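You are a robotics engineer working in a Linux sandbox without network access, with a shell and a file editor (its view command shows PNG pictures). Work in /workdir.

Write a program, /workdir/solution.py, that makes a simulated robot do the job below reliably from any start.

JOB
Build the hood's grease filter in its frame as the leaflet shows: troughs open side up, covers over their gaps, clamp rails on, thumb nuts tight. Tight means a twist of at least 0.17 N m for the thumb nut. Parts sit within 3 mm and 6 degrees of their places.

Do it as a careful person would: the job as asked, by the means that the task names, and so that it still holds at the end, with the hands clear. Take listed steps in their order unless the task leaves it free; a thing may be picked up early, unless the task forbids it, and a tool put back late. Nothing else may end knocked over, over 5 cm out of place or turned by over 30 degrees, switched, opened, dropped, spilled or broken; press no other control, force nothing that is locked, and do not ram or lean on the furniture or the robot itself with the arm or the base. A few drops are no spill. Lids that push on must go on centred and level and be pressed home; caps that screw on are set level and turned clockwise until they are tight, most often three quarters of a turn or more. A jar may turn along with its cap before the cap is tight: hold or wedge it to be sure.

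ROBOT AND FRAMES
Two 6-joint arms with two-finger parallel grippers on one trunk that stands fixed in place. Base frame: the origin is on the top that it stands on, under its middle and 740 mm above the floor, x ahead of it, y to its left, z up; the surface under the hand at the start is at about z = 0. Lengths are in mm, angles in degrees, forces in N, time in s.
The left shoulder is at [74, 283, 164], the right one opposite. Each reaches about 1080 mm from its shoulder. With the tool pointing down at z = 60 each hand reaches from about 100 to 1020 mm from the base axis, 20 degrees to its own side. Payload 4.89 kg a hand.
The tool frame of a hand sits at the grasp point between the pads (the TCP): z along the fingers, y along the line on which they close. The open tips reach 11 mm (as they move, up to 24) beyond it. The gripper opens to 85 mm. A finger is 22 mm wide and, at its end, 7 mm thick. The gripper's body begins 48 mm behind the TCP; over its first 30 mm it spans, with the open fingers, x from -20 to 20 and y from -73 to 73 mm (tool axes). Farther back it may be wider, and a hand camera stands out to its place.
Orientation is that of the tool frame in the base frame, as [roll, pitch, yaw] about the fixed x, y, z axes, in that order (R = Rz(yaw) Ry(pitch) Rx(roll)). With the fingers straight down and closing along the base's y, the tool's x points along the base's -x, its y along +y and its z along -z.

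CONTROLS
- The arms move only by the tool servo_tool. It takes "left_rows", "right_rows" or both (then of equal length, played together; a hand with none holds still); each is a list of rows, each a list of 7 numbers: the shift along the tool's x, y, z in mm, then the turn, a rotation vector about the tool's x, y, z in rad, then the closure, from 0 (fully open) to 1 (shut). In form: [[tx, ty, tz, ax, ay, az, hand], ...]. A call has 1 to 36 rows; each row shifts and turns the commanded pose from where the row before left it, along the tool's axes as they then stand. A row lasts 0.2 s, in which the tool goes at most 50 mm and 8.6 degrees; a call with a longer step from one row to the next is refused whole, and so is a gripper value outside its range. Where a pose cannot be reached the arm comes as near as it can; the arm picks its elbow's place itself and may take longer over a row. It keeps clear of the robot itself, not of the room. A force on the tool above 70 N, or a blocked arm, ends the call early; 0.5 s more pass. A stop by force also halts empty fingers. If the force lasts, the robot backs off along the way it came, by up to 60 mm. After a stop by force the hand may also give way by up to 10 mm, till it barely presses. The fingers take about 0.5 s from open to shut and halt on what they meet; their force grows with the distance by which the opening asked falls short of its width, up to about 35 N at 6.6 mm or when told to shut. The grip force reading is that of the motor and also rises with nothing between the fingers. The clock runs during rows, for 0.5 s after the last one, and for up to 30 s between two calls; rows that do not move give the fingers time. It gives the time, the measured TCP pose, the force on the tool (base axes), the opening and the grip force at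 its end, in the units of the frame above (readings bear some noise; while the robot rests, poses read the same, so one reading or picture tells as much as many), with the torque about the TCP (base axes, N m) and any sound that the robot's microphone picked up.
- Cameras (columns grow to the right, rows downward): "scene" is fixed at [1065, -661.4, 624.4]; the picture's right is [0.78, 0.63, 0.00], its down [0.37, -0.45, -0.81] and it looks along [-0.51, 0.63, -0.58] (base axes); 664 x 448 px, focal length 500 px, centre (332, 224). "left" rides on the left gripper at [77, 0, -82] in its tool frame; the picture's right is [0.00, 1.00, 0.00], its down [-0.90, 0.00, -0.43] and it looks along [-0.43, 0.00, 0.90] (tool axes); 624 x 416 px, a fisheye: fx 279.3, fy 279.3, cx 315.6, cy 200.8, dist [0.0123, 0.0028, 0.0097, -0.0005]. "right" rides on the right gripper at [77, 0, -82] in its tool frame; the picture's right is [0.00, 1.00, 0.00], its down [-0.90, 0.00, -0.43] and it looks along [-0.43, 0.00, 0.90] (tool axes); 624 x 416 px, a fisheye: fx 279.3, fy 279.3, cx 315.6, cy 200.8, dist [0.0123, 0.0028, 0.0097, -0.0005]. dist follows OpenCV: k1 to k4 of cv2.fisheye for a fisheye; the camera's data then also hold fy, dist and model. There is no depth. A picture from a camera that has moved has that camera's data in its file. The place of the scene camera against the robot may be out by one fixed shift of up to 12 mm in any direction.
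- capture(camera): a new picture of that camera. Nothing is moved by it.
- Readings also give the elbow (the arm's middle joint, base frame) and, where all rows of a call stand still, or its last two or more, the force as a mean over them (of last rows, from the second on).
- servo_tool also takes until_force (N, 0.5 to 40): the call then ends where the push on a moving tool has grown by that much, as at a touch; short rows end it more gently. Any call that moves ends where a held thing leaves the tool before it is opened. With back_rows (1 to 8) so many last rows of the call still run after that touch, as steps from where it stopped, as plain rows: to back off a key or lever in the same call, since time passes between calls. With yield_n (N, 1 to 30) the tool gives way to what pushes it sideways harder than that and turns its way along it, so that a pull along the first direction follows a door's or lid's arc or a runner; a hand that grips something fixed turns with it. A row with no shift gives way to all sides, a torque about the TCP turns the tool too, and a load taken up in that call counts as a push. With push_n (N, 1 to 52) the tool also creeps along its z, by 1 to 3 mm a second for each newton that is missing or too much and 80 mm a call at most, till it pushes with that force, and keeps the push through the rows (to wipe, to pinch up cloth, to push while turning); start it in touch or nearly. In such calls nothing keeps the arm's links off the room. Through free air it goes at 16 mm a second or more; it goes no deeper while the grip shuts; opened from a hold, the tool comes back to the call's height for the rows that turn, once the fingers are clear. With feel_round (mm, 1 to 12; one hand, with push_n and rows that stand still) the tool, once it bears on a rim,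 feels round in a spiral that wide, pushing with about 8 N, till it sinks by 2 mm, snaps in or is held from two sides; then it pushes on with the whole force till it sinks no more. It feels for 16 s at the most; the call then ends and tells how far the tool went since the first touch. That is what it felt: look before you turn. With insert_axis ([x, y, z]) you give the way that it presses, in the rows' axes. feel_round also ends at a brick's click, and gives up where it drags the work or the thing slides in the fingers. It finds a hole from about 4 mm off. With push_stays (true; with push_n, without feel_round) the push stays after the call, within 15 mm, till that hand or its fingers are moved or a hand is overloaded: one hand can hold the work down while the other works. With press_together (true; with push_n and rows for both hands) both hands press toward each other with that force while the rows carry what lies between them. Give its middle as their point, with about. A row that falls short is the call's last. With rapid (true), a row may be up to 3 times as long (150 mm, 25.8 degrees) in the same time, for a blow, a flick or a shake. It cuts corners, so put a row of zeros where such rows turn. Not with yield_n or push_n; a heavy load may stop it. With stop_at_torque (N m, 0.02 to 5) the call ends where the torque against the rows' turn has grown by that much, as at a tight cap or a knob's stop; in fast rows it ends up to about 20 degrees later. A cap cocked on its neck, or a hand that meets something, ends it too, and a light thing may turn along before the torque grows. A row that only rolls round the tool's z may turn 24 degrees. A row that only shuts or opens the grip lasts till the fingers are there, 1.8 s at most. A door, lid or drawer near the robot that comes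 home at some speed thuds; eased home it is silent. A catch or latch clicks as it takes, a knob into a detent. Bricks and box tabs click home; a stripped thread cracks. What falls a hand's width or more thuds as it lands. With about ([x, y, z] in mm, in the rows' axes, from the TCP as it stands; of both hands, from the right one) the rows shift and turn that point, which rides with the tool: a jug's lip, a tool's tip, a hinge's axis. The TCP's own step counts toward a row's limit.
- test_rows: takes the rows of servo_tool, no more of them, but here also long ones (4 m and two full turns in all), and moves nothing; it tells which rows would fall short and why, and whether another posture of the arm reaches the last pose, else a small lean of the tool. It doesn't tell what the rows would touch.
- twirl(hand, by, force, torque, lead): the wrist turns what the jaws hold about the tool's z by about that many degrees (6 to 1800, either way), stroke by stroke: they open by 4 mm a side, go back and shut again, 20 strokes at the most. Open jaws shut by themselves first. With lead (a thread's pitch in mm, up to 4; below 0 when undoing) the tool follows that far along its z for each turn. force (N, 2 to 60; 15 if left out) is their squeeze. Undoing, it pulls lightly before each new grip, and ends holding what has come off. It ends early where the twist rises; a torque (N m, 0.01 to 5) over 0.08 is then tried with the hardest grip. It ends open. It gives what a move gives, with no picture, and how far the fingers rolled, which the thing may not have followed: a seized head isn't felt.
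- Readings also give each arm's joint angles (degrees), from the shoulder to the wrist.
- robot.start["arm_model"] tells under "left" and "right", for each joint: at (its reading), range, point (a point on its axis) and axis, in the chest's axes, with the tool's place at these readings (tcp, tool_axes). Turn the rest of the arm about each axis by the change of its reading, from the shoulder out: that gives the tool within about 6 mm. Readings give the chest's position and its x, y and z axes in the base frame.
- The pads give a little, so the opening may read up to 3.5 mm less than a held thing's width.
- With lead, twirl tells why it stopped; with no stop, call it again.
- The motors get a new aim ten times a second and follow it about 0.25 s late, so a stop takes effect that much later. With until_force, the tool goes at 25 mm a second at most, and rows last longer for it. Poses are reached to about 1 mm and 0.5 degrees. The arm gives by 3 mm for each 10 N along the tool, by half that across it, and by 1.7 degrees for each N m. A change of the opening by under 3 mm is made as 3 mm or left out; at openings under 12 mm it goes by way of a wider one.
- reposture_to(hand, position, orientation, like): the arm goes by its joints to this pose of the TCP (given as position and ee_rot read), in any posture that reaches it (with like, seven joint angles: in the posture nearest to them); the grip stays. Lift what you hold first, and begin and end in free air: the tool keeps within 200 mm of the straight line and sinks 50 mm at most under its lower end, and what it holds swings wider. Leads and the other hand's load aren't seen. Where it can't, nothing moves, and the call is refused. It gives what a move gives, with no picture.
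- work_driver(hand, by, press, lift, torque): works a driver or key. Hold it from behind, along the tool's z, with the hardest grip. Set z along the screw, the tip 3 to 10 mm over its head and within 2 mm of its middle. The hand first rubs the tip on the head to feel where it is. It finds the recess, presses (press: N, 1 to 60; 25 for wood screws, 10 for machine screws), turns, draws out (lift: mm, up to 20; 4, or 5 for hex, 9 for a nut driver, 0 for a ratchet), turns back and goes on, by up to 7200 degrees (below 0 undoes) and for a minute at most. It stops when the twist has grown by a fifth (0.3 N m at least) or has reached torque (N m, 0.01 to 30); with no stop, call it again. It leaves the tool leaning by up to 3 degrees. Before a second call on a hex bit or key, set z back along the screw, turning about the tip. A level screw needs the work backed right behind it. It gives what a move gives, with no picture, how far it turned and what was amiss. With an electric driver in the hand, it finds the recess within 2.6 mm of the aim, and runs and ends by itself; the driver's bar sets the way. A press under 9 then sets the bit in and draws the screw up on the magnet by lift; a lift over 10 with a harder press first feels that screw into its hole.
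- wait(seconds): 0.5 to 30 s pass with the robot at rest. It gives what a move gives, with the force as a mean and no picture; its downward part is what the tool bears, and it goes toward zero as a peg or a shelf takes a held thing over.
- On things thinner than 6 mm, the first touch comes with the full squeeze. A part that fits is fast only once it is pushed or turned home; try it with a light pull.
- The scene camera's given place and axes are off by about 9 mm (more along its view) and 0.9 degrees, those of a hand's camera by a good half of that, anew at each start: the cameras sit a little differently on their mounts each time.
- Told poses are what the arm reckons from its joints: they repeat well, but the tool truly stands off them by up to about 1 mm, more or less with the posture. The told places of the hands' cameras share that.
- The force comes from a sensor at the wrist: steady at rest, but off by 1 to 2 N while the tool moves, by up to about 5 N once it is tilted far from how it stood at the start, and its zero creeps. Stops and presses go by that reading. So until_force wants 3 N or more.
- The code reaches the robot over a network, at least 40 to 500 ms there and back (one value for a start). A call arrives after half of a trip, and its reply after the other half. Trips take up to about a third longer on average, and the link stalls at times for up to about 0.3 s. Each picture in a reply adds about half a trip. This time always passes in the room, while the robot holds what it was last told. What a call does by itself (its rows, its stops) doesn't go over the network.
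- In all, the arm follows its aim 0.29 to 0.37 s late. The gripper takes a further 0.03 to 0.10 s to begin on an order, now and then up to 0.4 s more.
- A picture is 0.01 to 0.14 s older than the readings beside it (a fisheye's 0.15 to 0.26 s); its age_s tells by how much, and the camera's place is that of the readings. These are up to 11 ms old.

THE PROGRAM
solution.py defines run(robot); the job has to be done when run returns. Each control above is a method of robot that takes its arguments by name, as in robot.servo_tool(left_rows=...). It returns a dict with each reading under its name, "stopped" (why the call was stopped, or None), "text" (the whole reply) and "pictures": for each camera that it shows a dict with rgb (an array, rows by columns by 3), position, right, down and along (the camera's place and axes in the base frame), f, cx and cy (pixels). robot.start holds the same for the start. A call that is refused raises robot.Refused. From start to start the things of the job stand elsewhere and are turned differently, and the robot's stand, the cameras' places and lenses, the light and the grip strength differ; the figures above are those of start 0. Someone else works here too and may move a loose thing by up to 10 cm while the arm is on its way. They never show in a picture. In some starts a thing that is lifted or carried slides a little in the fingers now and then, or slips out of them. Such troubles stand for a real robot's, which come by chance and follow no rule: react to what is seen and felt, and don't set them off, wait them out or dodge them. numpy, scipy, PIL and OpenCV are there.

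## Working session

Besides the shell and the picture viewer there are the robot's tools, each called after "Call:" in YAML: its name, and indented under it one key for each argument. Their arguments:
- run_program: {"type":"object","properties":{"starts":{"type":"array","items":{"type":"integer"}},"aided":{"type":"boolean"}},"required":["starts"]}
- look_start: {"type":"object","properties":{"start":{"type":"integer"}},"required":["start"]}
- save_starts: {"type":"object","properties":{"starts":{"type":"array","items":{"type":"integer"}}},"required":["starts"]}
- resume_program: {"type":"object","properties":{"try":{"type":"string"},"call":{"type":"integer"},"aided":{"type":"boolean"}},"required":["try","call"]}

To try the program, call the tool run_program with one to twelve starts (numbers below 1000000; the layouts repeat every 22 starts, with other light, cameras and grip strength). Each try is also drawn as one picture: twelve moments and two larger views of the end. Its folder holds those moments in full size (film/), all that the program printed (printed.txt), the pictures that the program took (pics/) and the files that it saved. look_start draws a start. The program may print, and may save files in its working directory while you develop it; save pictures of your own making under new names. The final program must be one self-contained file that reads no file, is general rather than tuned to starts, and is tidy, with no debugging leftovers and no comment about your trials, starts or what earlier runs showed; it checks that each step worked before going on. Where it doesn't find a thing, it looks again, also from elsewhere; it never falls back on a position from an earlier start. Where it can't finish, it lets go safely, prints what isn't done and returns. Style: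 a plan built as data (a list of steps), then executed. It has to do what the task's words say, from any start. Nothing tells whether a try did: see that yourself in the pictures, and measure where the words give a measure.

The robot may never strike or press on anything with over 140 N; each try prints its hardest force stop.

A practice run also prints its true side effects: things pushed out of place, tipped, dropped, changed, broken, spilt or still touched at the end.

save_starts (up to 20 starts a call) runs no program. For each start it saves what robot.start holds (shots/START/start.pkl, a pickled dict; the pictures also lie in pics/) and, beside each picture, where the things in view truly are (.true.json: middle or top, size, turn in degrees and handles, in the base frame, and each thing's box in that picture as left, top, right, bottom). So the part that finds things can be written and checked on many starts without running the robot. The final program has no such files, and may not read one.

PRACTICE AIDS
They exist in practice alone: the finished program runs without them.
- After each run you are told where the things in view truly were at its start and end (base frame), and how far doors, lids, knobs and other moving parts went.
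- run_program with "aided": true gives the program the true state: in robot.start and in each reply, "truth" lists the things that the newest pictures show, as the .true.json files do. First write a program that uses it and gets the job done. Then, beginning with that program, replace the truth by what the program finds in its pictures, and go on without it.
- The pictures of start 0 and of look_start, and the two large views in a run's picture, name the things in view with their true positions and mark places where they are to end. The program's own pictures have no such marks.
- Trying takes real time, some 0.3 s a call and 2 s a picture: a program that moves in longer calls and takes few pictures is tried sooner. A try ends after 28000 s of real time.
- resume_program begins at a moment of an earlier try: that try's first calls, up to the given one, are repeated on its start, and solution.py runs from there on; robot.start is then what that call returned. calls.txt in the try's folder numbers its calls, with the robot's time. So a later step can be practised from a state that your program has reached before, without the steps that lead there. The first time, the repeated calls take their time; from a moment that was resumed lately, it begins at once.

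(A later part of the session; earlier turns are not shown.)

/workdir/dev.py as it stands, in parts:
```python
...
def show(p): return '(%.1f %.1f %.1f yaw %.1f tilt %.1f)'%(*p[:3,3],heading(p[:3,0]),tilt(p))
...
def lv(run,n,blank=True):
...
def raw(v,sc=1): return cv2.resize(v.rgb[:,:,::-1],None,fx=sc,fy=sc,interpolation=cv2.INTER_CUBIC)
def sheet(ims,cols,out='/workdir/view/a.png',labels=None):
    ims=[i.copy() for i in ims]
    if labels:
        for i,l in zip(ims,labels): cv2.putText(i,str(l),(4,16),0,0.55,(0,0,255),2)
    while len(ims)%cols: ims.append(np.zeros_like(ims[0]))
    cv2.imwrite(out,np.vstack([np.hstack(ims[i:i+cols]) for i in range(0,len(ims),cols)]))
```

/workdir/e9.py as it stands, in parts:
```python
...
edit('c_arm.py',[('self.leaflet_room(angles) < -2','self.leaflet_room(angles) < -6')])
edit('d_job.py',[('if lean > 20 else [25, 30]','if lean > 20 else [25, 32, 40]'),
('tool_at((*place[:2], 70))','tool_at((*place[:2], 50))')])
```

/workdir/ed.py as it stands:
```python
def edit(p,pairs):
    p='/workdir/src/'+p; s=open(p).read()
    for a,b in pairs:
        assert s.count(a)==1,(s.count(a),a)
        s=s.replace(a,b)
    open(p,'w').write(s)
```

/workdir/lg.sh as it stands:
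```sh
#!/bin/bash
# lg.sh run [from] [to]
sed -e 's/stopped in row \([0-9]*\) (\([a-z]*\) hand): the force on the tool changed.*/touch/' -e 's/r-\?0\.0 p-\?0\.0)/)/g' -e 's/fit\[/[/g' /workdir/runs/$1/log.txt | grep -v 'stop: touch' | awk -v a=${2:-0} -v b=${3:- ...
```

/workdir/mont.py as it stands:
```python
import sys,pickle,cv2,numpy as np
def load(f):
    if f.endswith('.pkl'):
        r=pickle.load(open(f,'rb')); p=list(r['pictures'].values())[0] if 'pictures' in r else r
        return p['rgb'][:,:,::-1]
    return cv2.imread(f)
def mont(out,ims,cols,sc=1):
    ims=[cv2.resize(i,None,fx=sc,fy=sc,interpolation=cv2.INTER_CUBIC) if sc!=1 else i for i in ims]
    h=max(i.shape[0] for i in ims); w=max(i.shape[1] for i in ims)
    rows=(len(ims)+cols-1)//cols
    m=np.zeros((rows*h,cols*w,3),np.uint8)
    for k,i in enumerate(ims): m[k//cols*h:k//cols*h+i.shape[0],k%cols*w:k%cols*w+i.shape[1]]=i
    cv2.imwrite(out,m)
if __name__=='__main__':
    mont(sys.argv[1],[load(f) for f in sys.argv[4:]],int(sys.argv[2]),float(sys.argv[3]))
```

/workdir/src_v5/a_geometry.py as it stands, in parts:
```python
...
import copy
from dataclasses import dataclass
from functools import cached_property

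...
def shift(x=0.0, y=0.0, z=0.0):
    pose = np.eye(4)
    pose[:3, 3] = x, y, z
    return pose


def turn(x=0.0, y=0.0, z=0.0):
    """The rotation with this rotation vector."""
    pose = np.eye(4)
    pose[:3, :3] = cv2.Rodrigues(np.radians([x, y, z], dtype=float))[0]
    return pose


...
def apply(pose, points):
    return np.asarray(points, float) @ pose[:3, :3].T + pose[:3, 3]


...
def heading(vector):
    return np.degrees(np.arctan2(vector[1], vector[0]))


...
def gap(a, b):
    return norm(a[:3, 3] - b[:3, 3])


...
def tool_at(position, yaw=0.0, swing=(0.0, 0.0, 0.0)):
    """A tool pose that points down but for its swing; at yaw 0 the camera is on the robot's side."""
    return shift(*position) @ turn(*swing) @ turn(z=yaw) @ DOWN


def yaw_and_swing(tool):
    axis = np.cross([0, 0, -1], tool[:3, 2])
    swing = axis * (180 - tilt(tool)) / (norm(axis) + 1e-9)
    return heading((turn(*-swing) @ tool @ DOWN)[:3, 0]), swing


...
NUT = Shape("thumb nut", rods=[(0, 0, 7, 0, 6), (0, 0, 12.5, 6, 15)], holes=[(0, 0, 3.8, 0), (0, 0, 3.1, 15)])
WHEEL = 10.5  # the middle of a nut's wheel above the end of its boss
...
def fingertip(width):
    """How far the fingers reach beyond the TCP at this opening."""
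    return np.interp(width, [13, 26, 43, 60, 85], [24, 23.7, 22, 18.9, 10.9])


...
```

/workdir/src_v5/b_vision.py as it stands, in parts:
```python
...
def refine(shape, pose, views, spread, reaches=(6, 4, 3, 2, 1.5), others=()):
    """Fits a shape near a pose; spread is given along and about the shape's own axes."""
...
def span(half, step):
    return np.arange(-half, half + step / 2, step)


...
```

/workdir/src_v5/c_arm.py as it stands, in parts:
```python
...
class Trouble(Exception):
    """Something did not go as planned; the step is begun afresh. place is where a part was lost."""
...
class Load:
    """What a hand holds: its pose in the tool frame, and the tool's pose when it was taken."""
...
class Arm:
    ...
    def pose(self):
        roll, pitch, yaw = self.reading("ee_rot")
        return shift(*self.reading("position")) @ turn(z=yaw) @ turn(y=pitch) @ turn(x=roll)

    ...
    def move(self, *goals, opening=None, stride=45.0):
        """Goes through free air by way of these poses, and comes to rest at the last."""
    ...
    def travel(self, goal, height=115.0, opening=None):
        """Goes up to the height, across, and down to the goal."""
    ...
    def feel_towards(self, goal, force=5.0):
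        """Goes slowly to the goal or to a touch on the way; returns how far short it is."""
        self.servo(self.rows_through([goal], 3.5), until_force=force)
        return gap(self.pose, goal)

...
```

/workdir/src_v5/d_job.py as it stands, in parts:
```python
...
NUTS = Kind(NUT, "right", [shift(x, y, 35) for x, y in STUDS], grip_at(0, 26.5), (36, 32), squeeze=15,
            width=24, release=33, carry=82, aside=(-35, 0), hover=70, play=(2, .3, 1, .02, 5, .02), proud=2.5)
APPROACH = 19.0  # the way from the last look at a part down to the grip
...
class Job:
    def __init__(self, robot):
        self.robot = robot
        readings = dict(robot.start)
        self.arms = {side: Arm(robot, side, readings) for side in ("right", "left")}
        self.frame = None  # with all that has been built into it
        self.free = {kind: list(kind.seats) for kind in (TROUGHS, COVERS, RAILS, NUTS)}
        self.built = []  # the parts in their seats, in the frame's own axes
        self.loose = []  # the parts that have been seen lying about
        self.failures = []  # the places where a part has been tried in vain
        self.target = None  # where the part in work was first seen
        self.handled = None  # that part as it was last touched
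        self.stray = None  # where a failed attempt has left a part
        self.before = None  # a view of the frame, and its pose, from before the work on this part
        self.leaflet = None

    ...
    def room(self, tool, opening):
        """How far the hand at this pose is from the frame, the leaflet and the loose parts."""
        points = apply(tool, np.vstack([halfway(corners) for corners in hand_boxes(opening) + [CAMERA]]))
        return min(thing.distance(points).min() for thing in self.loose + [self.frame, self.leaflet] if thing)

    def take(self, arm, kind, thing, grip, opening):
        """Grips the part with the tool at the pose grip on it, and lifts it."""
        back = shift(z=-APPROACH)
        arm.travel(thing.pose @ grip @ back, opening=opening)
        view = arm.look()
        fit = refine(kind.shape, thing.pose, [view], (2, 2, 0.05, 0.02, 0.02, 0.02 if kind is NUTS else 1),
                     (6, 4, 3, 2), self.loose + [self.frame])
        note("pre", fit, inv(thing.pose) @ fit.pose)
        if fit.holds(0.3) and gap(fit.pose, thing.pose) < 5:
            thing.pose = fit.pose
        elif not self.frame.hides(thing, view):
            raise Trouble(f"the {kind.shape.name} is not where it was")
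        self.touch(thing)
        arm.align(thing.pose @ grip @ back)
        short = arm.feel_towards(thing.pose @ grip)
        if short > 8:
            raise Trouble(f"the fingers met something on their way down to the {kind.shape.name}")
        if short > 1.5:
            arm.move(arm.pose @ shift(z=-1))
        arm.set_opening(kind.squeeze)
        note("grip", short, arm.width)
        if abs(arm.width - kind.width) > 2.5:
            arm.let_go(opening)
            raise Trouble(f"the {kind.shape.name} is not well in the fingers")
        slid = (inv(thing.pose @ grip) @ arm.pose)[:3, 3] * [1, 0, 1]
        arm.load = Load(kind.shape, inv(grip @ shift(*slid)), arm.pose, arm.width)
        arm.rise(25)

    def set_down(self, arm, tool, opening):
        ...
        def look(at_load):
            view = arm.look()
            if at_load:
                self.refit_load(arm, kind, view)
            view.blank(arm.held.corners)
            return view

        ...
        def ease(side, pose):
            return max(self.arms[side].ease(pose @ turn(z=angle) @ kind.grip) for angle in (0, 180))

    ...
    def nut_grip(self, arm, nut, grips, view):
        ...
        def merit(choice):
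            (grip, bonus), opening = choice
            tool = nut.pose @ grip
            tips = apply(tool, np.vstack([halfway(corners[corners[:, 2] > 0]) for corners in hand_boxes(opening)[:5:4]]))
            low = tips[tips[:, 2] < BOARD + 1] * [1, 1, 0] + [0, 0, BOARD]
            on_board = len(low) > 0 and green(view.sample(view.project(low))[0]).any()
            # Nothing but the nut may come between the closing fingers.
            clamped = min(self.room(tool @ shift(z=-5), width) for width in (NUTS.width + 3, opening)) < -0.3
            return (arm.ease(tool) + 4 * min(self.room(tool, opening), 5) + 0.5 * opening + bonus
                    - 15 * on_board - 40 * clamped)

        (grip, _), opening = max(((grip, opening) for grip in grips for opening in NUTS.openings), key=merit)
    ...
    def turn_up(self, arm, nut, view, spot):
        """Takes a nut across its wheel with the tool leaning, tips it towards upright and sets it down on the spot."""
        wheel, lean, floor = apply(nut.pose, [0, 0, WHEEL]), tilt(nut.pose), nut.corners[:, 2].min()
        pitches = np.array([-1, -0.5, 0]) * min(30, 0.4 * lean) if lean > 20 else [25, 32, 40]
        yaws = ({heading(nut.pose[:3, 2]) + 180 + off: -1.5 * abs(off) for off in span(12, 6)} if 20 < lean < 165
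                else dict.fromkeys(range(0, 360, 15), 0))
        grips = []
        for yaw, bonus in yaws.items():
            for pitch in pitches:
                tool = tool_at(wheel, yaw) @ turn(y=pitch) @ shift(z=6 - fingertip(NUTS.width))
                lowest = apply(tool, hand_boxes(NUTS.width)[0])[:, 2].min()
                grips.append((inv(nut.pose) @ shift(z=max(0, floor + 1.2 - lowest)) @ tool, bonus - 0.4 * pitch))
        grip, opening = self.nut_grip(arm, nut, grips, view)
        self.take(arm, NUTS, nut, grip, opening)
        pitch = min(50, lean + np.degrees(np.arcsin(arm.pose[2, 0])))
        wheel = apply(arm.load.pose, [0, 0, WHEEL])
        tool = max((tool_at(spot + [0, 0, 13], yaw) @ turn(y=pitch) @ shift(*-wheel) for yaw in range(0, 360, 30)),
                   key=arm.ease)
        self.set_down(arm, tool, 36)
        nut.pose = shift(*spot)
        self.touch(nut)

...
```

```bash
cd /workdir && cat src/dev_tail.txt; cat t21.py; cat t51.py; cat x_drop.py; cat lgd.sh mk.sh
```

```text
# ---- development only
import os, pickle, time, json
_LOG = open("log.txt", "w")
_STATE = {"n": 0, "pic": 0, "clock": 0}
def _fmt(x):
    if isinstance(x, Fit): return "fit[%.2f %.2f %.2f]" % (x.lengthwise, x.crosswise, x.share)
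    if isinstance(x, Thing): return "%s%s%.2f" % (x.shape.name[:5], _fmt(x.pose), x.sure)
    if isinstance(x, np.ndarray) and x.shape == (4, 4):
        return "(%.1f %.1f %.1f y%.1f r%.1f p%.1f)" % (*x[:3, 3], *Rotation.from_matrix(x[:3, :3]).as_euler("ZYX", degrees=True)[[0, 2, 1]])
    if isinstance(x, np.ndarray): return str(np.round(x, 2).tolist())
    if isinstance(x, float): return "%.2f" % x
    return str(x)
def note(*a):
    print("c%d p%d t%.0f" % (_STATE["n"], _STATE["pic"], _STATE["clock"]), *map(_fmt, a), file=_LOG, flush=True)
    if a[0] == "DONE":
        print("  real %.0f" % (time.time() - _T0), file=_LOG, flush=True)
        j = _STATE["job"]
        pickle.dump(dict(step=a[1], mounts={k: v.mount for k, v in j.arms.items()}, closure={k: v.closure for k, v in j.arms.items()}, frame=j.frame.pose, leaflet=j.leaflet and j.leaflet.pose,
                         built=[(t.shape.name, t.pose) for t in j.built], loose=[(t.shape.name, t.pose, t.sure) for t in j.loose]), open("state_%d.pkl" % _STATE["n"], "wb"))
RESUME = None
CAP, REAL_CAP, _T0 = 1550, 12600, time.time()
class _Cap(BaseException): pass
def _guard(action):
    def act(job, subject):
        try: action(job, subject)
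        except (Trouble, job.robot.Refused): raise
        except Exception as e:
            import traceback; note("CRASH", traceback.format_exc()); raise Trouble("crash")
    return act
def _restore(j):
    global PLAN
    st = pickle.load(open(RESUME, "rb")); K = {k.shape.name: k for k in j.free}
    _STATE["n"] = int(RESUME.split("_")[-1][:-4])
    j.frame = Thing(FRAME, st["frame"])
    if st["leaflet"] is not None: j.leaflet = Thing(LEAFLET, st["leaflet"])
    for k, a in j.arms.items(): a.mount, a.closure, a.leaflet = st["mounts"][k], st["closure"][k], st["leaflet"]
    for n, p in st["built"]: j.build_in(K[n], j.seat_under(K[n], j.frame.pose @ p, 10), p)
    j.loose = [Thing(K[n].shape, p, s) for n, p, s in st["loose"]]
    PLAN = PLAN[[s.name for s in PLAN].index(st["step"]) + 1:]
def curve(arm):
    pass
class _Robot:
    def __init__(s, r):
        s.r, s.start, s.Refused = r, dict(r.start), r.Refused
        if RESUME and "arm_model" not in s.start: s.start["arm_model"] = pickle.load(open(os.path.dirname(RESUME) + "/model.pkl", "rb"))
        pickle.dump(s.start["arm_model"], open("model.pkl", "wb"))
    def __getattr__(s, name):
        def call(**k):
            out = getattr(s.r, name)(**k)
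            _STATE["n"] += 1; _STATE["clock"] = out.get("clock", _STATE["clock"])
            if _STATE["clock"] > CAP or time.time() - _T0 > REAL_CAP: raise _Cap()
            if out.get("stopped") and "torque grew" not in out["stopped"] and "push" not in out["stopped"][:90]: note("  stop:", out["stopped"][:200])
            for l in out.get("text", "").split("\n"):
                if "sound" in l or "hear" in l or "thud" in l or "crack" in l: note("  text:", l[:200])
            if name == "capture":
                _STATE["pic"] += 1
                _STATE["last"] = out
            return out
        return call
_look = Arm.look
def _devlook(self):
    v = _look(self)
    out = _STATE["last"]; p = dict(out["pictures"][self.side]); rgb = p.pop("rgb")
    job = _STATE["job"]
    pickle.dump(dict(pic=p, png=cv2.imencode(".png", np.asarray(rgb))[1], side=self.side, mount=self.mount, tool=self.pose, width=self.width, truth=out.get("truth"),
                     load=self.load and (self.load.shape.name, self.load.pose), frame=job.frame and job.frame.pose,
                     built=[(t.shape.name, t.pose) for t in job.built], loose=[(t.shape.name, t.pose) for t in job.loose]), open("v%03d.pkl" % _STATE["pic"], "wb"))
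    return v
Arm.look = _devlook
_init = Job.__init__
def _devinit(self, robot):
    _init(self, robot); _STATE["job"] = self
    if RESUME: _restore(self)
Job.__init__ = _devinit
_run = run
def run(robot):
    cv2.setNumThreads(1)
    t = time.time()
    PLAN[:] = [Step(s.name, _guard(s.action), s.subject) for s in PLAN]
    try: _run(_Robot(robot))
    except _Cap: note("CAP")
    finally: note("END real %.0f cpu %.0f" % (time.time() - t, time.process_time()))
from dev import *
import re
def poseof(txt):
    m=[float(x) for x in re.findall(r'-?\d+\.?\d*',txt)]
    return shift(*m[:3])@turn(z=m[3])@turn(y=m[5])@turn(x=m[4])
def events(pat,tag):
    for run in sorted(glob.glob('runs/'+pat)):
        for l in open(run+'/log.txt'):
            w=l.split()
            if len(w)>3 and w[3]==tag: yield os.path.basename(run),int(w[1][1:]),l,re.findall(r'\([^)]*\)',l)
def kind_of(v):
    nb=len(v.d['built']); return TROUGHS if nb<4 else COVERS if nb<7 else RAILS if nb<9 else NUTS
if __name__=='__main__':
  for run,n,l,ps in events('01[13]_*','bar'):
    v=lv(run,n); k=kind_of(v); pose=poseof(ps[0])
    if float(l.split()[6][:-1])<0.55: continue
    colours, clear = v.sample(v.project(apply(pose, k.shape.steel)))
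    red, green_, blue = np.log(colours[clear] + 8).T
    steel = (red - green_ > -0.13) & (red - blue < 0.27)
    h=np.median(v.sample(v.project(apply(pose, RAIL.black)))[0].max(1))
    if k is RAILS or steel.mean()<0.9 or not colours_agree(k.shape,pose,v): print(run,n,k.shape.name,'%.2f'%steel.mean(),np.median(red-green_).round(2),np.median(red-blue).round(2),int(h),int(np.median(colours.max(1))),colours_agree(k.shape,pose,v))
from t21 import *
from t7 import r
import dev; dev.note=lambda *a:None
v=lv('017_start1113',106); j=Job(r); j.frame=v.frame; arm=j.arms['right']
for p in (poseof('(593 -75 15 y180 r0 p-7)'),poseof('(592 -76 15 y-88 r-7 p-1)')):
  nut=Thing(NUT,p)
  g,o=j.nut_grip(arm,nut,[(turn(z=yaw) @ NUTS.grip, 0) for yaw in range(0, 360, 20)],v)
  print(show(inv(v.frame.pose)@nut.pose@g),o)
  for yaw in range(0,180,20):
    tool=nut.pose@turn(z=yaw)@NUTS.grip
    print(round(heading((inv(v.frame.pose)@tool)[:3,1])),[round(j.room(tool,w),1) for w in (36,32)],[round(j.room(tool@shift(z=-5),w),1) for w in (36,32,27)])

_RNG, _DROPS = {}, {}
_set_in0, _servo0 = Job.set_in, Arm.servo
_ARMED = [None]
def _set_in(self, arm, kind, seat, rest):
    if not _RNG:
        g = _RNG["g"] = np.random.default_rng(int(self.frame.pose[0, 3] * 100) + SEED)
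        for n in [g.integers(0, 4), g.integers(4, 7), g.integers(4, 7), g.integers(7, 9), 9, 10]:
            _DROPS[int(n)] = g.uniform(0.3, 1.0)
        note("DROPS", _DROPS)
    _ARMED[0] = _DROPS.pop(len(self.built), None)
    _set_in0(self, arm, kind, seat, rest)
def _servo(self, rows, **options):
    if _ARMED[0] is None or not self.load:
        return _servo0(self, rows, **options)
    f, _ARMED[0] = _ARMED[0], None
    n = min(len(rows) - 1, int(round(2 + f * (len(rows) - 4))))
    name, wide, self.load = self.load.shape.name, 1 - (self.load.width + 9) / 85.2, None
    _servo0(self, rows[:n - 1] + [r[:6] + [wide] for r in rows[n - 1:n + 1]])
    _servo0(self, [self.still()])
    note("INJECT", name, f, self.pose, inv(_STATE["job"].frame.pose) @ self.pose)
    raise Trouble(f"the {name} has left the {self.side} hand", self.reading("position"))
Job.set_in, Arm.servo = _set_in, _servo
def _tighten(self, arm, seat, turned):
    arm.set_opening(NUTS.release); arm.rise(30)
    self.build_in(NUTS, seat, seat @ shift(z=6)); raise _Skip()
class _Skip(BaseException): pass
def _screw(job, kind):
    try: Job.screw_on(job, kind)
    except _Skip: pass
Job.tighten = _tighten
PLAN[-4:] = [Step("thumb nut 1", _screw, NUTS), Step("thumb nut 2", _screw, NUTS)]
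SEED = 1
CAP, REAL_CAP = 1100, 7500
#!/bin/bash
W=${W:-175} ./lg.sh "$@" | grep -v "stroke\|step \|frame \[\|  real\| pre \[0.[6-9]\| pre \[1\| held \[0.[6-9]\| held \[1\| stud " | sed -e 's/\.[0-9]\([ )]\)/\1/g'
#!/bin/bash
# mk.sh [extra.py ...] : development build
cd /workdir; cat src/[a-z]_*.py src/dev_tail.txt "$@" > solution.py; python3 -m py_compile solution.py && wc -l solution.py
```

```bash
cd /workdir && cat dev.py | head -80; grep -n "" runs/021_start2207/log.txt | grep -n "DONE thumb nut 3" ; ./lgd.sh 021_start2207 560 800 | head -120
```

```text
import sys,glob,json,pickle,time,os
src=''.join(open(f).read() for f in sorted(glob.glob('/workdir/src/[a-z]_*.py')))
exec(compile(src,'sol','exec'))
np.set_printoptions(suppress=True,linewidth=200,precision=2)
from mont import mont
NOM=np.eye(4);NOM[:3,:3]=np.array([[0,1,0],[-.9027,0,-.4304],[-.4304,0,.9027]]).T;NOM[:3,3]=77,0,-81.8
def mkview(pic,mount=np.eye(4),width=85):
    v=View(pic,mount,np.eye(4),width); return View(pic,mount,v.told@inv(NOM),width)
def pk(f,mount=np.eye(4),width=None):
    r=pickle.load(open(f,'rb')); h,p=list(r['pictures'].items())[0]
    v=mkview(p,mount,width or r.get(h+'_width',85)); v.truth=r.get('truth',[]); v.hand=h; return v
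def draw(v,things,sc=2,crop=None,mask=False,others=()):
    im=v.image.clip(0,255).astype(np.uint8)[:,:,::-1].copy()
    if mask: im[v.clear==0,0]=140
    im=cv2.resize(im,None,fx=sc,fy=sc,interpolation=cv2.INTER_CUBIC)
    for k,t in enumerate(things):
        P,_=v.visible(t.shape,inv(v.pose)@t.pose,[o for o in list(things)+list(others) if o is not t])
        if len(P):
          for u in (v.project(apply(t.pose,P))+.5)*sc-.5: cv2.circle(im,(int(round(u[0])),int(round(u[1]))),0 if sc>3 else 1,[(0,0,255),(255,0,0),(255,0,255),(0,160,0)][k%4],-1)
    return im if crop is None else im[max(0,crop[1]*sc):crop[3]*sc,max(0,crop[0]*sc):crop[2]*sc]
def show(p): return '(%.1f %.1f %.1f yaw %.1f tilt %.1f)'%(*p[:3,3],heading(p[:3,0]),tilt(p))
def truth(s):
    T={}
    for f in glob.glob(f'/workdir/shots/{s%22}/pics/*.true.json'):
        t=json.load(open(f)); t=t if isinstance(t,list) else t.get('things',t)
        for x in t:
            if 'centre' in x: T[(x['name'],tuple(x['centre']))]=x
    return list(T.values())
RUNS={int(d.split('start')[1]):d for d in sorted(glob.glob('/workdir/runs/00[78]_*'))}
SH={s.name:s for s in (FRAME,TROUGH,COVER,RAIL,NUT)}
def lv(run,n,blank=True):
    d=pickle.load(open(glob.glob(f'/workdir/runs/{run}')[0]+'/v%03d.pkl'%n,'rb')); p=dict(d['pic']); p['rgb']=cv2.imdecode(d['png'],1)
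    v=View(p,np.eye(4) if d['mount'] is None else d['mount'],d['tool'],d['width']); v.d=d; v.rgb=p['rgb']; v.truth=d['truth'] or []
    sh=FRAME
    for nme,q in d['built']: sh=sh.holding(SH[nme],q)
    v.frame=None if d['frame'] is None else Thing(sh,d['frame'])
    v.held=d['load'] and Thing(SH[d['load'][0]],d['tool']@d['load'][1])
    v.loose=[Thing(SH[a],b) for a,b in d['loose']]
    return v
def raw(v,sc=1): return cv2.resize(v.rgb[:,:,::-1],None,fx=sc,fy=sc,interpolation=cv2.INTER_CUBIC)
def sheet(ims,cols,out='/workdir/view/a.png',labels=None):
    ims=[i.copy() for i in ims]
    if labels:
        for i,l in zip(ims,labels): cv2.putText(i,str(l),(4,16),0,0.55,(0,0,255),2)
    while len(ims)%cols: ims.append(np.zeros_like(ims[0]))
    cv2.imwrite(out,np.vstack([np.hstack(ims[i:i+cols]) for i in range(0,len(ims),cols)]))
242:242:c506 p97 t1020 DONE thumb nut 3
c562 p111 t1130 grip 0.67 23.10
c564 p111 t1135   stop: stopped in row 11 (right hand): the held thing left the tool; the commanded pose is now the measured one
c564 p111 t1135 TROUBLE the thumb nut has left the right hand
c566 p112 t1139 scan thumb(480 -146 4 y0 )1.00
c568 p113 t1142 scan thumb(479 -152 4 y0 )0.68
c572 p115 t1150 nut [479.6, -148.16, 13.99] 2.52 [0.65 0.75 0.72] (473 -146 5 y0 r-0 p49)
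c577 p116 t1166   stop: stopped in row 2 (right hand): the force on the tool passed its limit at 75 N (the readings are from after the stop); the commanded pose is now the mea
c577 p116 t1166 TROUBLE the right arm fell short of [ 494. -146.   47.]: stopped in row 2 (right hand): the force on the tool passed its limit at 75 N (the readings are from a
c581 p117 t1176 scan thumb(480 -147 4 y0 )1.00
c583 p118 t1179 scan thumb(479 -151 4 y0 )0.68
c585 p119 t1183 scan thumb(479 -151 4 y0 )0.81
c589 p121 t1190 nut [478.39, -146.93, 16.21] 2.30 [0.69 0.69 0.69] (473 -145 6 y-0 r0 p49)
c592 p122 t1203   stop: stopped in row 28 (right hand): the force on the tool passed its limit at 89 N (the readings are from after the stop); the commanded pose is now the me
c592 p122 t1203 TROUBLE the right arm fell short of [ 493. -146.   48.]: stopped in row 28 (right hand): the force on the tool passed its limit at 89 N (the readings are from 
c595 p123 t1211 scan thumb(480 -147 4 y0 )1.00
c597 p124 t1214 scan thumb(480 -152 4 y0 )0.69
c599 p125 t1218 scan thumb(479 -151 4 y0 )0.83
c601 p126 t1221 scan thumb(481 -146 4 y0 )1.00
c605 p128 t1229 nut [477.66, -146.84, 18.09] 1.93 [0.70 0.62 0.64] (473 -145 5 y-0 r0 p48)
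c608 p129 t1241   stop: stopped in row 28 (right hand): the force on the tool passed its limit at 87 N (the readings are from after the stop); the commanded pose is now the me
c608 p129 t1241 TROUBLE the right arm fell short of [ 493. -146.   47.]: stopped in row 28 (right hand): the force on the tool passed its limit at 87 N (the readings are from 
c611 p130 t1249 scan thumb(480 -146 4 y0 )1.00
c613 p131 t1253 scan thumb(479 -151 4 y0 )0.70
c615 p132 t1256 scan thumb(479 -151 4 y0 )0.86
c617 p133 t1260 scan thumb(481 -147 4 y0 )1.00
c619 p134 t1263 scan thumb(479 -146 4 y0 )1.00
c621 p135 t1266 scan thumb(479 -150 4 y0 )1.00
c623 p136 t1270 scan thumb(479 -151 4 y0 )0.70
c626 p137 t1278 scan
c628 p138 t1281 scan
c633 p140 t1293 nut [477.84, -147.62, 14.53] 0.74 [0.73 0.53 0.59] (473 -145 5 y-0 r1 p47)
c636 p141 t1305   stop: stopped in row 28 (right hand): the force on the tool passed its limit at 78 N (the readings are from after the stop); the commanded pose is now the me
c636 p141 t1305 TROUBLE the right arm fell short of [ 493. -146.   48.]: stopped in row 28 (right hand): the force on the tool passed its limit at 78 N (the readings are from 
c639 p142 t1313 scan thumb(479 -146 4 y0 )1.00
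c641 p143 t1316 scan thumb(479 -151 4 y0 )0.69
c643 p144 t1320 scan thumb(479 -151 4 y0 )0.89
c645 p145 t1324 scan thumb(481 -147 4 y0 )1.00
c647 p146 t1327 scan thumb(479 -147 4 y0 )1.00
c649 p147 t1330 scan thumb(479 -149 4 y0 )1.00
c651 p148 t1334 scan thumb(480 -151 4 y0 )0.69
c654 p149 t1342 scan
c656 p150 t1345 scan
c661 p152 t1357 nut [479.53, -146.09, 11.58] 0.99 [0.61 0.70 0.68] (472 -146 7 y-0 r2 p50)
c664 p153 t1369   stop: stopped in row 28 (right hand): the force on the tool passed its limit at 70 N (the readings are from after the stop); the commanded pose is now the me
c664 p153 t1369 TROUBLE the right arm fell short of [ 493. -147.   49.]: stopped in row 28 (right hand): the force on the tool passed its limit at 70 N (the readings are from 
c667 p154 t1378 scan thumb(480 -146 4 y0 )1.00
c669 p155 t1381 scan thumb(479 -151 4 y0 )0.69
c671 p156 t1385 scan thumb(479 -151 4 y0 )0.83
c673 p157 t1388 scan thumb(479 -146 4 y0 )1.00
c675 p158 t1391 scan thumb(479 -147 4 y0 )1.00
c677 p159 t1394 scan thumb(478 -149 4 y0 )1.00
c679 p160 t1399 scan thumb(480 -152 4 y0 )0.70
c682 p161 t1407 scan
c684 p162 t1410 scan
c689 p164 t1422 nut [478.53, -147.16, 13.59] 1.54 [0.65 0.60 0.62] (473 -145 5 y-0 r1 p48)
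c692 p165 t1434   stop: stopped in row 28 (right hand): the force on the tool passed its limit at 80 N (the readings are from after the stop); the commanded pose is now the me
c692 p165 t1434 TROUBLE the right arm fell short of [ 493. -146.   47.]: stopped in row 28 (right hand): the force on the tool passed its limit at 80 N (the readings are from 
c695 p166 t1442 scan thumb(480 -146 4 y0 )1.00
c697 p167 t1445 scan thumb(479 -151 4 y0 )0.71
c699 p168 t1449 scan thumb(479 -150 4 y0 )0.82
c701 p169 t1452 scan thumb(481 -147 4 y0 )1.00
c703 p170 t1455 scan thumb(480 -146 4 y0 )1.00
c705 p171 t1458 scan thumb(478 -148 4 y0 )1.00
c707 p172 t1463 scan thumb(479 -151 4 y0 )0.69
c710 p173 t1471 scan
c712 p174 t1474 scan
c717 p176 t1486 nut [478.92, -145.37, 10.18] 0.53 [0.64 0.74 0.71] (472 -145 7 y-29 r-20 p47)
c721 p177 t1499   stop: stopped in row 27 (right hand): the force on the tool passed its limit at 70 N (the readings are from after the stop); the commanded pose is now the me
c721 p177 t1499 TROUBLE the right arm fell short of [ 493. -147.   48.]: stopped in row 27 (right hand): the force on the tool passed its limit at 70 N (the readings are from 
c725 p178 t1509 scan thumb(480 -147 4 y0 )1.00
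c727 p179 t1512 scan thumb(480 -151 4 y0 )0.72
c729 p180 t1516 scan thumb(479 -152 4 y0 )0.84
c731 p181 t1519 scan thumb(481 -147 4 y0 )1.00
c733 p182 t1522 scan thumb(479 -147 4 y0 )1.00
c735 p183 t1525 scan thumb(479 -149 4 y0 )1.00
c737 p184 t1530 scan thumb(479 -150 4 y0 )0.71
c740 p185 t1537 scan
c742 p186 t1540 scan
c746 p187 t1553 CAP
c746 p187 t1553 END real 6834 cpu 64
```

```bash
cd /workdir && cat > t60.py <<'E'
from t21 import *
vs=[lv('021_start2207',n) for n in (112,114,115,116)]
sheet([raw(v,1) for v in vs],2,labels=[112,114,115,116])
for v in vs: print(show(v.d['tool']), yaw_and_swing(v.d['tool']))
print(show(vs[0].frame.pose))
E
python3 t60.py; sed -n 243,262p runs/021_start2207/log.txt | cut -c1-220; cat t7.py | head -30
```

```text
(496.2 -210.4 259.3 yaw -179.8 tilt 179.8) (np.float64(0.19999999999999463), array([ 0. , -0.2,  0. ]))
(480.2 -152.7 105.8 yaw 170.2 tilt 179.9) (np.float64(-9.800000000000008), array([-0.02, -0.1 , -0.  ]))
(480.4 -152.8 104.9 yaw 89.8 tilt 179.9) (np.float64(-90.20008726650691), array([-0.1,  0.1,  0. ]))
(510.1 -299.9 299.3 yaw -179.9 tilt 179.6) (np.float64(0.0994763994965137), array([0.3, 0.2, 0. ]))
(519.3 11.2 0.0 yaw 93.0 tilt 0.0)
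  real 5086
c509 p98 t1026 scan
c511 p99 t1030 scan thumb(677.5 -395.2 4.5 y0.0 r0.0 p0.0)0.98
c515 p101 t1037 nut [674.77, -392.88, 19.65] 0.69 fit[0.71 0.74 0.73] (674.1 -393.0 8.8 y90.5 r-1.8 p2.8)
c518 p102 t1043 pre fit[0.80 0.77 0.78] (-0.5 -0.3 0.0 y-0.0 r-0.0 p0.0)
c523 p102 t1052 grip 0.13 24.90
c525 p102 t1056   stop: stopped in row 10 (right hand): the held thing left the tool; the commanded pose is now the measured one
c525 p102 t1056 TROUBLE the thumb nut has left the right hand
c527 p103 t1059 scan thumb(677.5 -245.4 4.5 y0.0 r0.0 p0.0)1.00
c529 p104 t1063 scan thumb(677.5 -246.2 4.5 y0.0 r0.0 p0.0)1.00
c533 p106 t1072 nut [678.85, -245.05, 13.29] 0.62 fit[0.88 0.69 0.74] (682.7 -252.6 6.4 y148.9 r23.2 p46.3)
c537 p108 t1082 pre fit[0.84 0.84 0.84] (0.5 -0.3 0.0 y-0.0 r0.0 p-0.0)
c541 p108 t1090   stop: stopped in row 6 (right hand): the force on the tool changed by as much as was asked; the commanded pose now lies on the row's line, as far along as the tool got
c543 p108 t1094 grip 4.07 23.10
c546 p108 t1102   stop: stopped in row 9 (right hand): the force on the tool changed by as much as was asked; the commanded pose now lies on the row's line, as far along as the tool got
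c554 p110 t1116 nut [475.85, -302.96, 22.85] 0.43 fit[0.96 0.87 0.90] (475.8 -303.7 8.9 y-89.9 r-0.4 p-0.6)
c557 p111 t1121 pre fit[0.88 0.89 0.89] (-0.7 -0.8 0.0 y0.0 r-0.0 p0.0)
c562 p111 t1130 grip 0.67 23.10
c564 p111 t1135   stop: stopped in row 11 (right hand): the held thing left the tool; the commanded pose is now the measured one
c564 p111 t1135 TROUBLE the thumb nut has left the right hand
from dev import *
class R: pass
st=pickle.load(open('shots/6/start.pkl','rb')); r=R(); r.start=st
A={s:Arm(r,s,dict(st)) for s in ('left','right')}
def P(x,z=None):
    c=x['centre']; return shift(c[0],c[1],x['foot_top_z'][0] if z is None else z)@turn(z=x['yaw'])
def layout(s):
    out={}
    for x in truth(s): out.setdefault(x['name'],[]).append(x)
    lf=out.get('leaflet'); L=None
    if lf:
        x=lf[0]; yaw=(x['yaw']%180); L=shift(*x['centre'][:2],0)@turn(z=yaw)@shift(0,-85,0)
    return out,L
if __name__=='__main__':
  for s in range(22):
    out,L=layout(s); F=P(out['filter frame'][0],0)
    for a in A.values(): a.leaflet=L
    def q(a,t):
        x=A[a].angles_for(t); return (np.nan,np.nan) if x is None else (x[0],A[a].leaflet_room(x))
    txt='L%d %s'%(s, 'no leaflet' if L is None else 'lf(%.0f %.0f %.0f)'%(L[0,3],L[1,3],heading(L[:3,0])))
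    txt+=' | railpick '+' '.join('%.0f'%max(q('left',P(x)@turn(z=a)@RAILS.grip)[1] for a in (0,180)) for x in out['clamp rail'])
    txt+=' | trpick %.0f'%min(max(q('right',P(x)@turn(z=a)@TROUGHS.grip)[1] for a in (0,180)) for x in out['baffle trough'])
    txt+=' | cov q1 '+' '.join('%.1f/%.0f'%min(q('left',F@se@turn(z=a)@COVERS.grip) for a in (0,180)) for se in COVERS.seats)
    txt+=' | rail L '+' '.join('%.1f/%.0f'%min(q('left',F@se@turn(z=a)@RAILS.grip) for a in (0,180)) for se in RAILS.seats)
    txt+=' R '+' '.join('%.0f/%.0f'%min(q('right',F@se@turn(z=a)@RAILS.grip) for a in (0,180)) for se in RAILS.seats)
    txt+=' | studs R '+' '.join('%.0f/%.0f'%q('right',tool_at(apply(F@se,[0,0,26]))) for se in NUTS.seats)
    print(txt)
```

View /workdir/view/a.png

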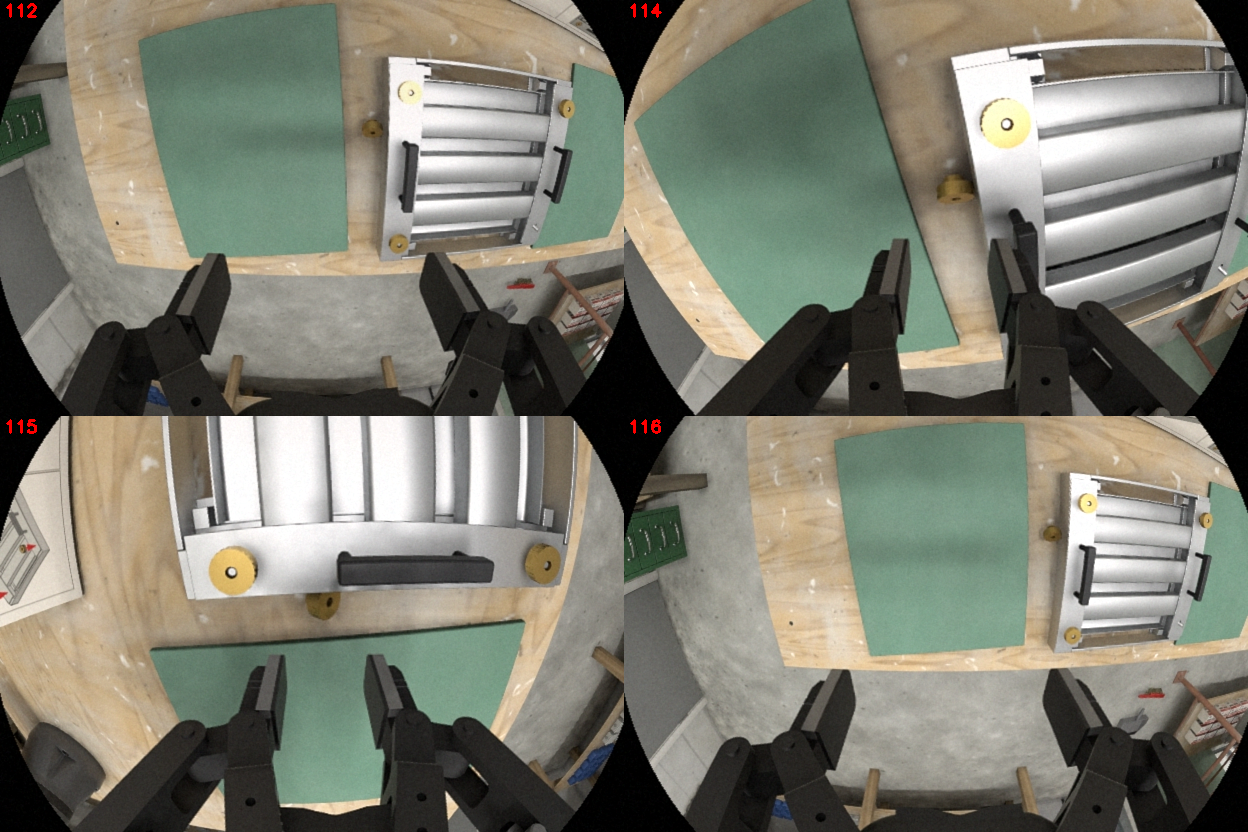

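```bash
cd /workdir && ls -d runs/* | sed 's/_start.*//' | uniq -c | tr '\n' ' '; echo; for f in $(grep -l "INJECT thumb\|thumb nut has left" runs/0{1,2}*/log.txt); do echo "== $f"; grep -A40 "INJECT thumb\|thumb nut has left" $f | grep "INJECT\|TROUBLE\|DONE\| nut \[\|CAP" | sed -e 's/\.[0-9]\+\([ ),]\)/\1/g' | cut -c1-150 | head -22; done 2>/dev/null | head -230
```

```text
      1 runs/002       1 runs/003       1 runs/005       1 runs/006       4 runs/007       8 runs/008       4 runs/009       4 runs/010       4 runs/011       4 runs/012       6 runs/013       1 runs/014      12 runs/015       1 runs/016      12 runs/017       2 runs/018       2 runs/019       1 runs/020      12 runs/021 
== runs/013_start115/log.txt
c367 p80 t696 TROUBLE the thumb nut has left the right hand
c376 p84 t711 nut [685, -150, 14.42] 0 fit[0 0 0.72] (685 -150 1 y-0 r0 p-1)
== runs/013_start118/log.txt
c643 p105 t1045 TROUBLE the thumb nut has left the right hand
c654 p110 t1061 nut [470, -328, 12.0] 0 fit[0 0 0.81] (470 -321 7 y-89 r3 p53)
c675 p114 t1095 nut [441, -221, 20.42] 0 fit[1 0 0.98] (440 -220 9 y-179 r-1 p0)
c743 p118 t1221 TROUBLE no thumb nut lies where one was seen
c751 p122 t1235 nut [370, 221, 46.56] 3 fit[0 0 0.88] (369 219 36 y-0 r-0 p1)
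== runs/013_start125/log.txt
c472 p103 t808 TROUBLE the thumb nut has left the right hand
c480 p107 t820 nut [556, -93, 38.36] 0 fit[0 0 0.80] (557 -92 36 y0 r-0 p-0)
c502 p109 t853 nut [557, -93, 46.74] 0 fit[0 0 0.70] (557 -92 36 y179 r0 p0)
c502 p109 t853 DONE thumb nut 1
c506 p111 t859 nut [558, -92, 39.63] 0 fit[0 0 0.81] (557 -91 36 y-0 r1 p-0)
c515 p112 t875 TROUBLE the thumb nut has left the right hand
c523 p116 t890 nut [389, -387, 15.24] 0 fit[0 0 0.87] (389 -388 1 y-0 r-1 p1)
== runs/013_start131/log.txt
c507 p110 t801 TROUBLE the thumb nut has left the right hand
c519 p116 t816 nut [515, -223, 55.91] 5 fit[0 0 0.88] (516 -221 44 y90 r-0 p2)
c520 p116 t819 TROUBLE the right arm cannot reach [ 516. -221.  115.]
c532 p122 t834 nut [519, -224, 42.07] 2 fit[0 0 0.84] (516 -221 43 y0 r-2 p-0)
c533 p122 t836 TROUBLE the right arm cannot reach [ 516. -221.  115.]
c545 p128 t854 nut [668, -272, 23.5] 0 fit[0 0 0.95] (668 -272 8 y0 r-1 p0)
== runs/017_start1102/log.txt
c385 p108 t614 INJECT thumb nut 0 (538 -91 110 y-29 r179 p0) (-99 -69 109 y-118 r179 p0)
c385 p108 t614 TROUBLE the thumb nut has left the right hand
c397 p114 t633 nut [559, -36, 26.14] 1 fit[0 0 0.80] (551 -35 19 y-176 r177 p88)
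c417 p118 t670 nut [471, -283, 18.9] 0 fit[0 0 0.82] (466 -276 14 y-60 r0 p50)
c436 p121 t701 nut [468, -281, 23.21] 0 fit[0 0 0.96] (469 -280 9 y-90 r0 p1)
c454 p124 t726 DONE thumb nut 1
c458 p126 t733 nut [692, -351, 14.5] 0 fit[0 0 0.93] (691 -351 1 y-0 r1 p0)
c466 p127 t747 INJECT thumb nut 0 (614 -295 109 y-127 r-179 p0) (-301 -151 109 y143 r-179 p-0)
c466 p127 t747 TROUBLE the thumb nut has left the right hand
c474 p131 t761 nut [593, -381, 17.48] 0 fit[0 0 0.88] (586 -383 14 y0 r-18 p47)
c495 p135 t802 nut [464, -280, 22.94] 0 fit[1 0 0.94] (464 -280 9 y-90 r-0 p0)
c513 p138 t829 DONE thumb nut 2
== runs/017_start1107/log.txt
c390 p117 t774 INJECT thumb nut 0 (423 -102 108 y-24 r-179 p-0) (-107 104 107 y-117 r-179 p-0)
c390 p117 t774 TROUBLE the thumb nut has left the right hand
c402 p123 t797 nut [473, -93, 42.55] 1 fit[0 0 0.91] (469 -94 35 y0 r-1 p-1)
c418 p126 t825 DONE thumb nut 1
c422 p128 t832 nut [638, -223, 22.98] 0 fit[0 0 0.96] (637 -221 8 y-1 r3 p2)
c431 p129 t850 INJECT thumb nut 0 (593 -89 117 y-22 r179 p0) (-105 -64 116 y-115 r179 p0)
c431 p129 t850 TROUBLE the thumb nut has left the right hand
c443 p135 t872 nut [601, -110, 52.88] 0 fit[0 0 0.91] (603 -110 35 y-90 r3 p2)
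c463 p138 t905 DONE thumb nut 2
== runs/017_start1113/log.txt
c364 p102 t740 INJECT thumb nut 0 (585 -80 110 y-112 r-180 p-0) (-79 -108 109 y159 r180 p-0)
c364 p102 t740 TROUBLE the thumb nut has left the right hand
c372 p106 t755 nut [595, -74, 28.42] 0 fit[0 0 0.89] (593 -75 15 y180 r-0 p-7)
c380 p107 t774 TROUBLE the thumb nut is not well in the fingers
c389 p111 t791 nut [594, -76, 26.94] 0 fit[0 0 0.86] (592 -76 15 y-88 r-7 p-1)
c397 p112 t810 TROUBLE the thumb nut is not well in the fingers
c411 p118 t836 nut [592, -76, 29.56] 0 fit[0 0 0.87] (591 -75 15 y-89 r-7 p0)
c419 p119 t854 TROUBLE the thumb nut is not well in the fingers
c429 p123 t874 nut [684, -214, 14.0] 0 fit[0 0 0.92] (684 -214 1 y0 r-0 p0)
c448 p126 t909 DONE thumb nut 1
c452 p128 t916 nut [692, -354, 12.0] 0 fit[0 0 0.96] (692 -354 0 y0 r1 p0)
c463 p129 t938 INJECT thumb nut 0 (459 -188 108 y-62 r179 p0) (-192 9 108 y-150 r179 p0)
c463 p129 t938 TROUBLE the thumb nut has left the right hand
c475 p135 t961 nut [697, -208, 14.26] 1 fit[0 0 0.75] (700 -216 13 y-81 r-178 p89)
c496 p139 t1004 nut [464, -299, 22.89] 0 fit[0 0 0.95] (464 -300 9 y90 r0 p1)
c517 p142 t1042 DONE thumb nut 2
== runs/017_start1117/log.txt
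c465 p129 t971 TROUBLE the thumb nut has left the right hand
c475 p133 t991 nut [694, -126, 3.88] 0 fit[0 0 0.73] (693 -126 15 y-180 r-178 p0)
c495 p137 t1036 nut [466, -289, 12.52] 0 fit[0 0 0.88] (466 -283 20 y84 r175 p89)
c511 p140 t1071 nut [461, -292, 24.78] 0 fit[0 0 0.96] (462 -290 8 y-0 r2 p0)
c520 p141 t1090 INJECT thumb nut 0 (498 -187 108 y-70 r-179 p0) (-181 -43 108 y-155 r-179 p0)
c520 p141 t1090 TROUBLE the thumb nut has left the right hand
c525 p143 t1102 CAP
== runs/017_start1125/log.txt
c343 p97 t626 INJECT thumb nut 0 (552 -110 109 y-37 r-179 p0) (-112 96 108 y147 r-179 p0)
c343 p97 t626 TROUBLE the thumb nut has left the right hand
c351 p101 t640 nut [579, -123, 48.81] 0 fit[0 0 0.76] (578 -124 36 y90 r-2 p4)
c376 p104 t678 DONE thumb nut 1
c380 p106 t683 nut [556, -104, 39.06] 1 fit[0 0 0.81] (562 -109 42 y175 r-0 p0)
c380 p106 t683 TROUBLE the thumb nut that was seen is tight already
c387 p109 t695 nut [659, -311, 24.95] 0 fit[0 0 0.70] (660 -313 9 y90 r-1 p5)
c397 p110 t714 INJECT thumb nut 0 (404 -155 120 y-95 r-179 p-1) (33 155 120 y89 r-179 p-1)
c397 p110 t714 TROUBLE the thumb nut has left the right hand
c405 p114 t727 nut [307, -140, 13.09] 0 fit[0 0 0.90] (307 -140 1 y-179 r-0 p3)
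c424 p117 t754 DONE thumb nut 2
== runs/021_start2202/log.txt
c445 p94 t812 TROUBLE the thumb nut has left the right hand
c453 p98 t829 nut [594, -503, 14.35] 0 fit[0 0 0.91] (594 -503 1 y-90 r1 p0)
c528 p103 t970 nut [566, 124, 47.69] 0 fit[0 0 0.68] (565 125 36 y88 r0 p0)
c528 p103 t970 DONE thumb nut 3
c532 p105 t980 nut [517, -541, 5.86] 0 fit[0 0 0.74] (517 -542 16 y-180 r179 p0)
c553 p109 t1025 nut [464, -278, 21.74] 1 fit[0 0 0.72] (465 -270 21 y97 r-177 p89)
c572 p112 t1060 nut [462, -282, 19.66] 0 fit[0 0 0.78] (462 -275 13 y-117 r-22 p46)
== runs/021_start2207/log.txt
c525 p102 t1056 TROUBLE the thumb nut has left the right hand
c533 p106 t1072 nut [678, -245, 13.29] 0 fit[0 0 0.74] (682 -252 6 y148 r23 p46)
c554 p110 t1116 nut [475, -302, 22.85] 0 fit[0 0 0.90] (475 -303 8 y-89 r-0 p-0)
c564 p111 t1135 TROUBLE the thumb nut has left the right hand
c572 p115 t1150 nut [479, -148, 13.99] 2 fit[0 0 0.72] (473 -146 5 y0 r-0 p49)
c577 p116 t1166 TROUBLE the right arm fell short of [ 494. -146.   47.]: stopped in row 2 (right hand): the force on the tool passed its limit at 75 N
c589 p121 t1190 nut [478, -146, 16.21] 2 fit[0 0 0.69] (473 -145 6 y-0 r0 p49)
c592 p122 t1203 TROUBLE the right arm fell short of [ 493. -146.   48.]: stopped in row 28 (right hand): the force on the tool passed its limit at 89 
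c605 p128 t1229 nut [477, -146, 18.09] 1 fit[0 0 0.64] (473 -145 5 y-0 r0 p48)
c608 p129 t1241 TROUBLE the right arm fell short of [ 493. -146.   47.]: stopped in row 28 (right hand): the force on the tool passed its limit at 87 
c633 p140 t1293 nut [477, -147, 14.53] 0 fit[0 0 0.59] (473 -145 5 y-0 r1 p47)
c636 p141 t1305 TROUBLE the right arm fell short of [ 493. -146.   48.]: stopped in row 28 (right hand): the force on the tool passed its limit at 78 
c661 p152 t1357 nut [479, -146, 11.58] 0 fit[0 0 0.68] (472 -146 7 y-0 r2 p50)
```

```bash
cd /workdir && python3 - <<'E'
from ed import edit
edit('a_geometry.py',[("from dataclasses import dataclass\n","from dataclasses import dataclass, replace\n")])
edit('d_job.py',[
("""        self.target = None  # where the part in work was first seen
""","""        self.vain_grips = []  # the tool's poses in grips that came to nothing
        self.target = None  # where the part in work was first seen
"""),
("""        back = shift(z=-APPROACH)
        arm.travel(thing.pose @ grip @ back, opening=opening)
        view = arm.look()
        fit = refine(kind.shape, thing.pose, [view], (2, 2, 0.05, 0.02, 0.02, 0.02 if kind is NUTS else 1),
""","""        back = shift(z=-APPROACH)
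        above = thing.pose @ grip @ back
        self.vain_grips.append(thing.pose @ grip)
        if self.room(above, opening) < 2:
            arm.travel(shift(z=40) @ above, opening=opening)
            if arm.feel_towards(above) > 3:
                raise Trouble(f"there is no room for the hand at the {kind.shape.name}")
            arm.move(above)
        else:
            arm.travel(above, opening=opening)
        view = arm.look()
        fit = refine(kind.shape, thing.pose, [view], (2, 2, 0.05, 0.02, 0.02, 0.02 if kind.shape is NUT else 1),
"""),
("""        arm.load = Load(kind.shape, inv(grip @ shift(*slid)), arm.pose, arm.width)
""","""        arm.load = Load(kind.shape, inv(grip @ shift(*slid)), arm.pose, arm.width)
        self.vain_grips.pop()
"""),
("""            # Nothing but the nut may come between the closing fingers.
            clamped = min(self.room(tool @ shift(z=-5), width) for width in (NUTS.width + 3, opening)) < -0.3
            return (arm.ease(tool) + 4 * min(self.room(tool, opening), 5) + 0.5 * opening + bonus
                    - 15 * on_board - 40 * clamped)
""","""            # Nothing may be in the hand's way, and nothing but the nut between the closing fingers.
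            blocked = any(self.room(tool @ shift(z=-back), width) < -0.3
                          for back, width in ((APPROACH, opening), (5, opening), (5, NUTS.width + 3)))
            tried = sum(gap(tool, old) < 20 and abs(tool[:3, 1] @ old[:3, 1]) > 0.97 for old in self.vain_grips)
            return (arm.ease(tool) + 4 * min(self.room(tool, opening), 5) + 0.5 * opening + bonus
                    - 15 * on_board - 80 * blocked - 30 * tried)
"""),
('''        """Takes a nut across its wheel with the tool leaning, tips it towards upright and sets it down on the spot."""
''','''        """Takes a nut across its wheel with the tool leaning, tips it towards upright and sets it down on the spot.

        Where there is no room for that grip, it is taken any way that it can be and only brought into the open.
        """
'''),
("""        yaws = ({heading(nut.pose[:3, 2]) + 180 + off: -1.5 * abs(off) for off in span(12, 6)} if 20 < lean < 165
                else dict.fromkeys(range(0, 360, 15), 0))
        grips = []
        for yaw, bonus in yaws.items():
            for pitch in pitches:
                tool = tool_at(wheel, yaw) @ turn(y=pitch) @ shift(z=6 - fingertip(NUTS.width))
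""","""        grips = []
        for off in np.r_[span(12, 6), 30:331:15]:
            bonus = -1.5 * min(abs(off), 30) * (20 < lean < 165)
            for pitch in pitches:
                tool = tool_at(wheel, heading(nut.pose[:3, 2]) + 180 + off) @ turn(y=pitch)
                tool = tool @ shift(z=6 - fingertip(NUTS.width))
"""),
("""        self.take(arm, NUTS, nut, grip, opening)
        pitch = min(50, lean + np.degrees(np.arcsin(arm.pose[2, 0])))
        wheel = apply(arm.load.pose, [0, 0, WHEEL])
""","""        width = np.ptp(apply(inv(grip), NUT.corners)[:, 1]) - 0.7
        self.take(arm, replace(NUTS, width=width, squeeze=width - 9), nut, grip, opening)
        axis, wheel = arm.load.pose[:3, 2], apply(arm.load.pose, [0, 0, WHEEL])
        pitch = np.clip(90 + heading([axis[0], axis[2]]) % 360 - 360 * (heading([axis[0], axis[2]]) % 360 > 180), 0, 50)
"""),
])
E
cat > t61.py <<'E'
from dev import *
for p in (-69,-20,0,10,29,50,100,150,179,181,200):
    a=(tool_at((0,0,0),33)@turn(y=p))[2,:3]
    print(p, 90+heading([a[0],a[2]]))
E
python3 t61.py
```

```text
-69 -69.0
-20 -20.0
0 -1.4210854715202004e-14
10 9.999999999999986
29 28.999999999999993
50 49.999999999999986
100 99.99999999999999
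150 150.0
179 179.0
181 181.0
200 200.0
```

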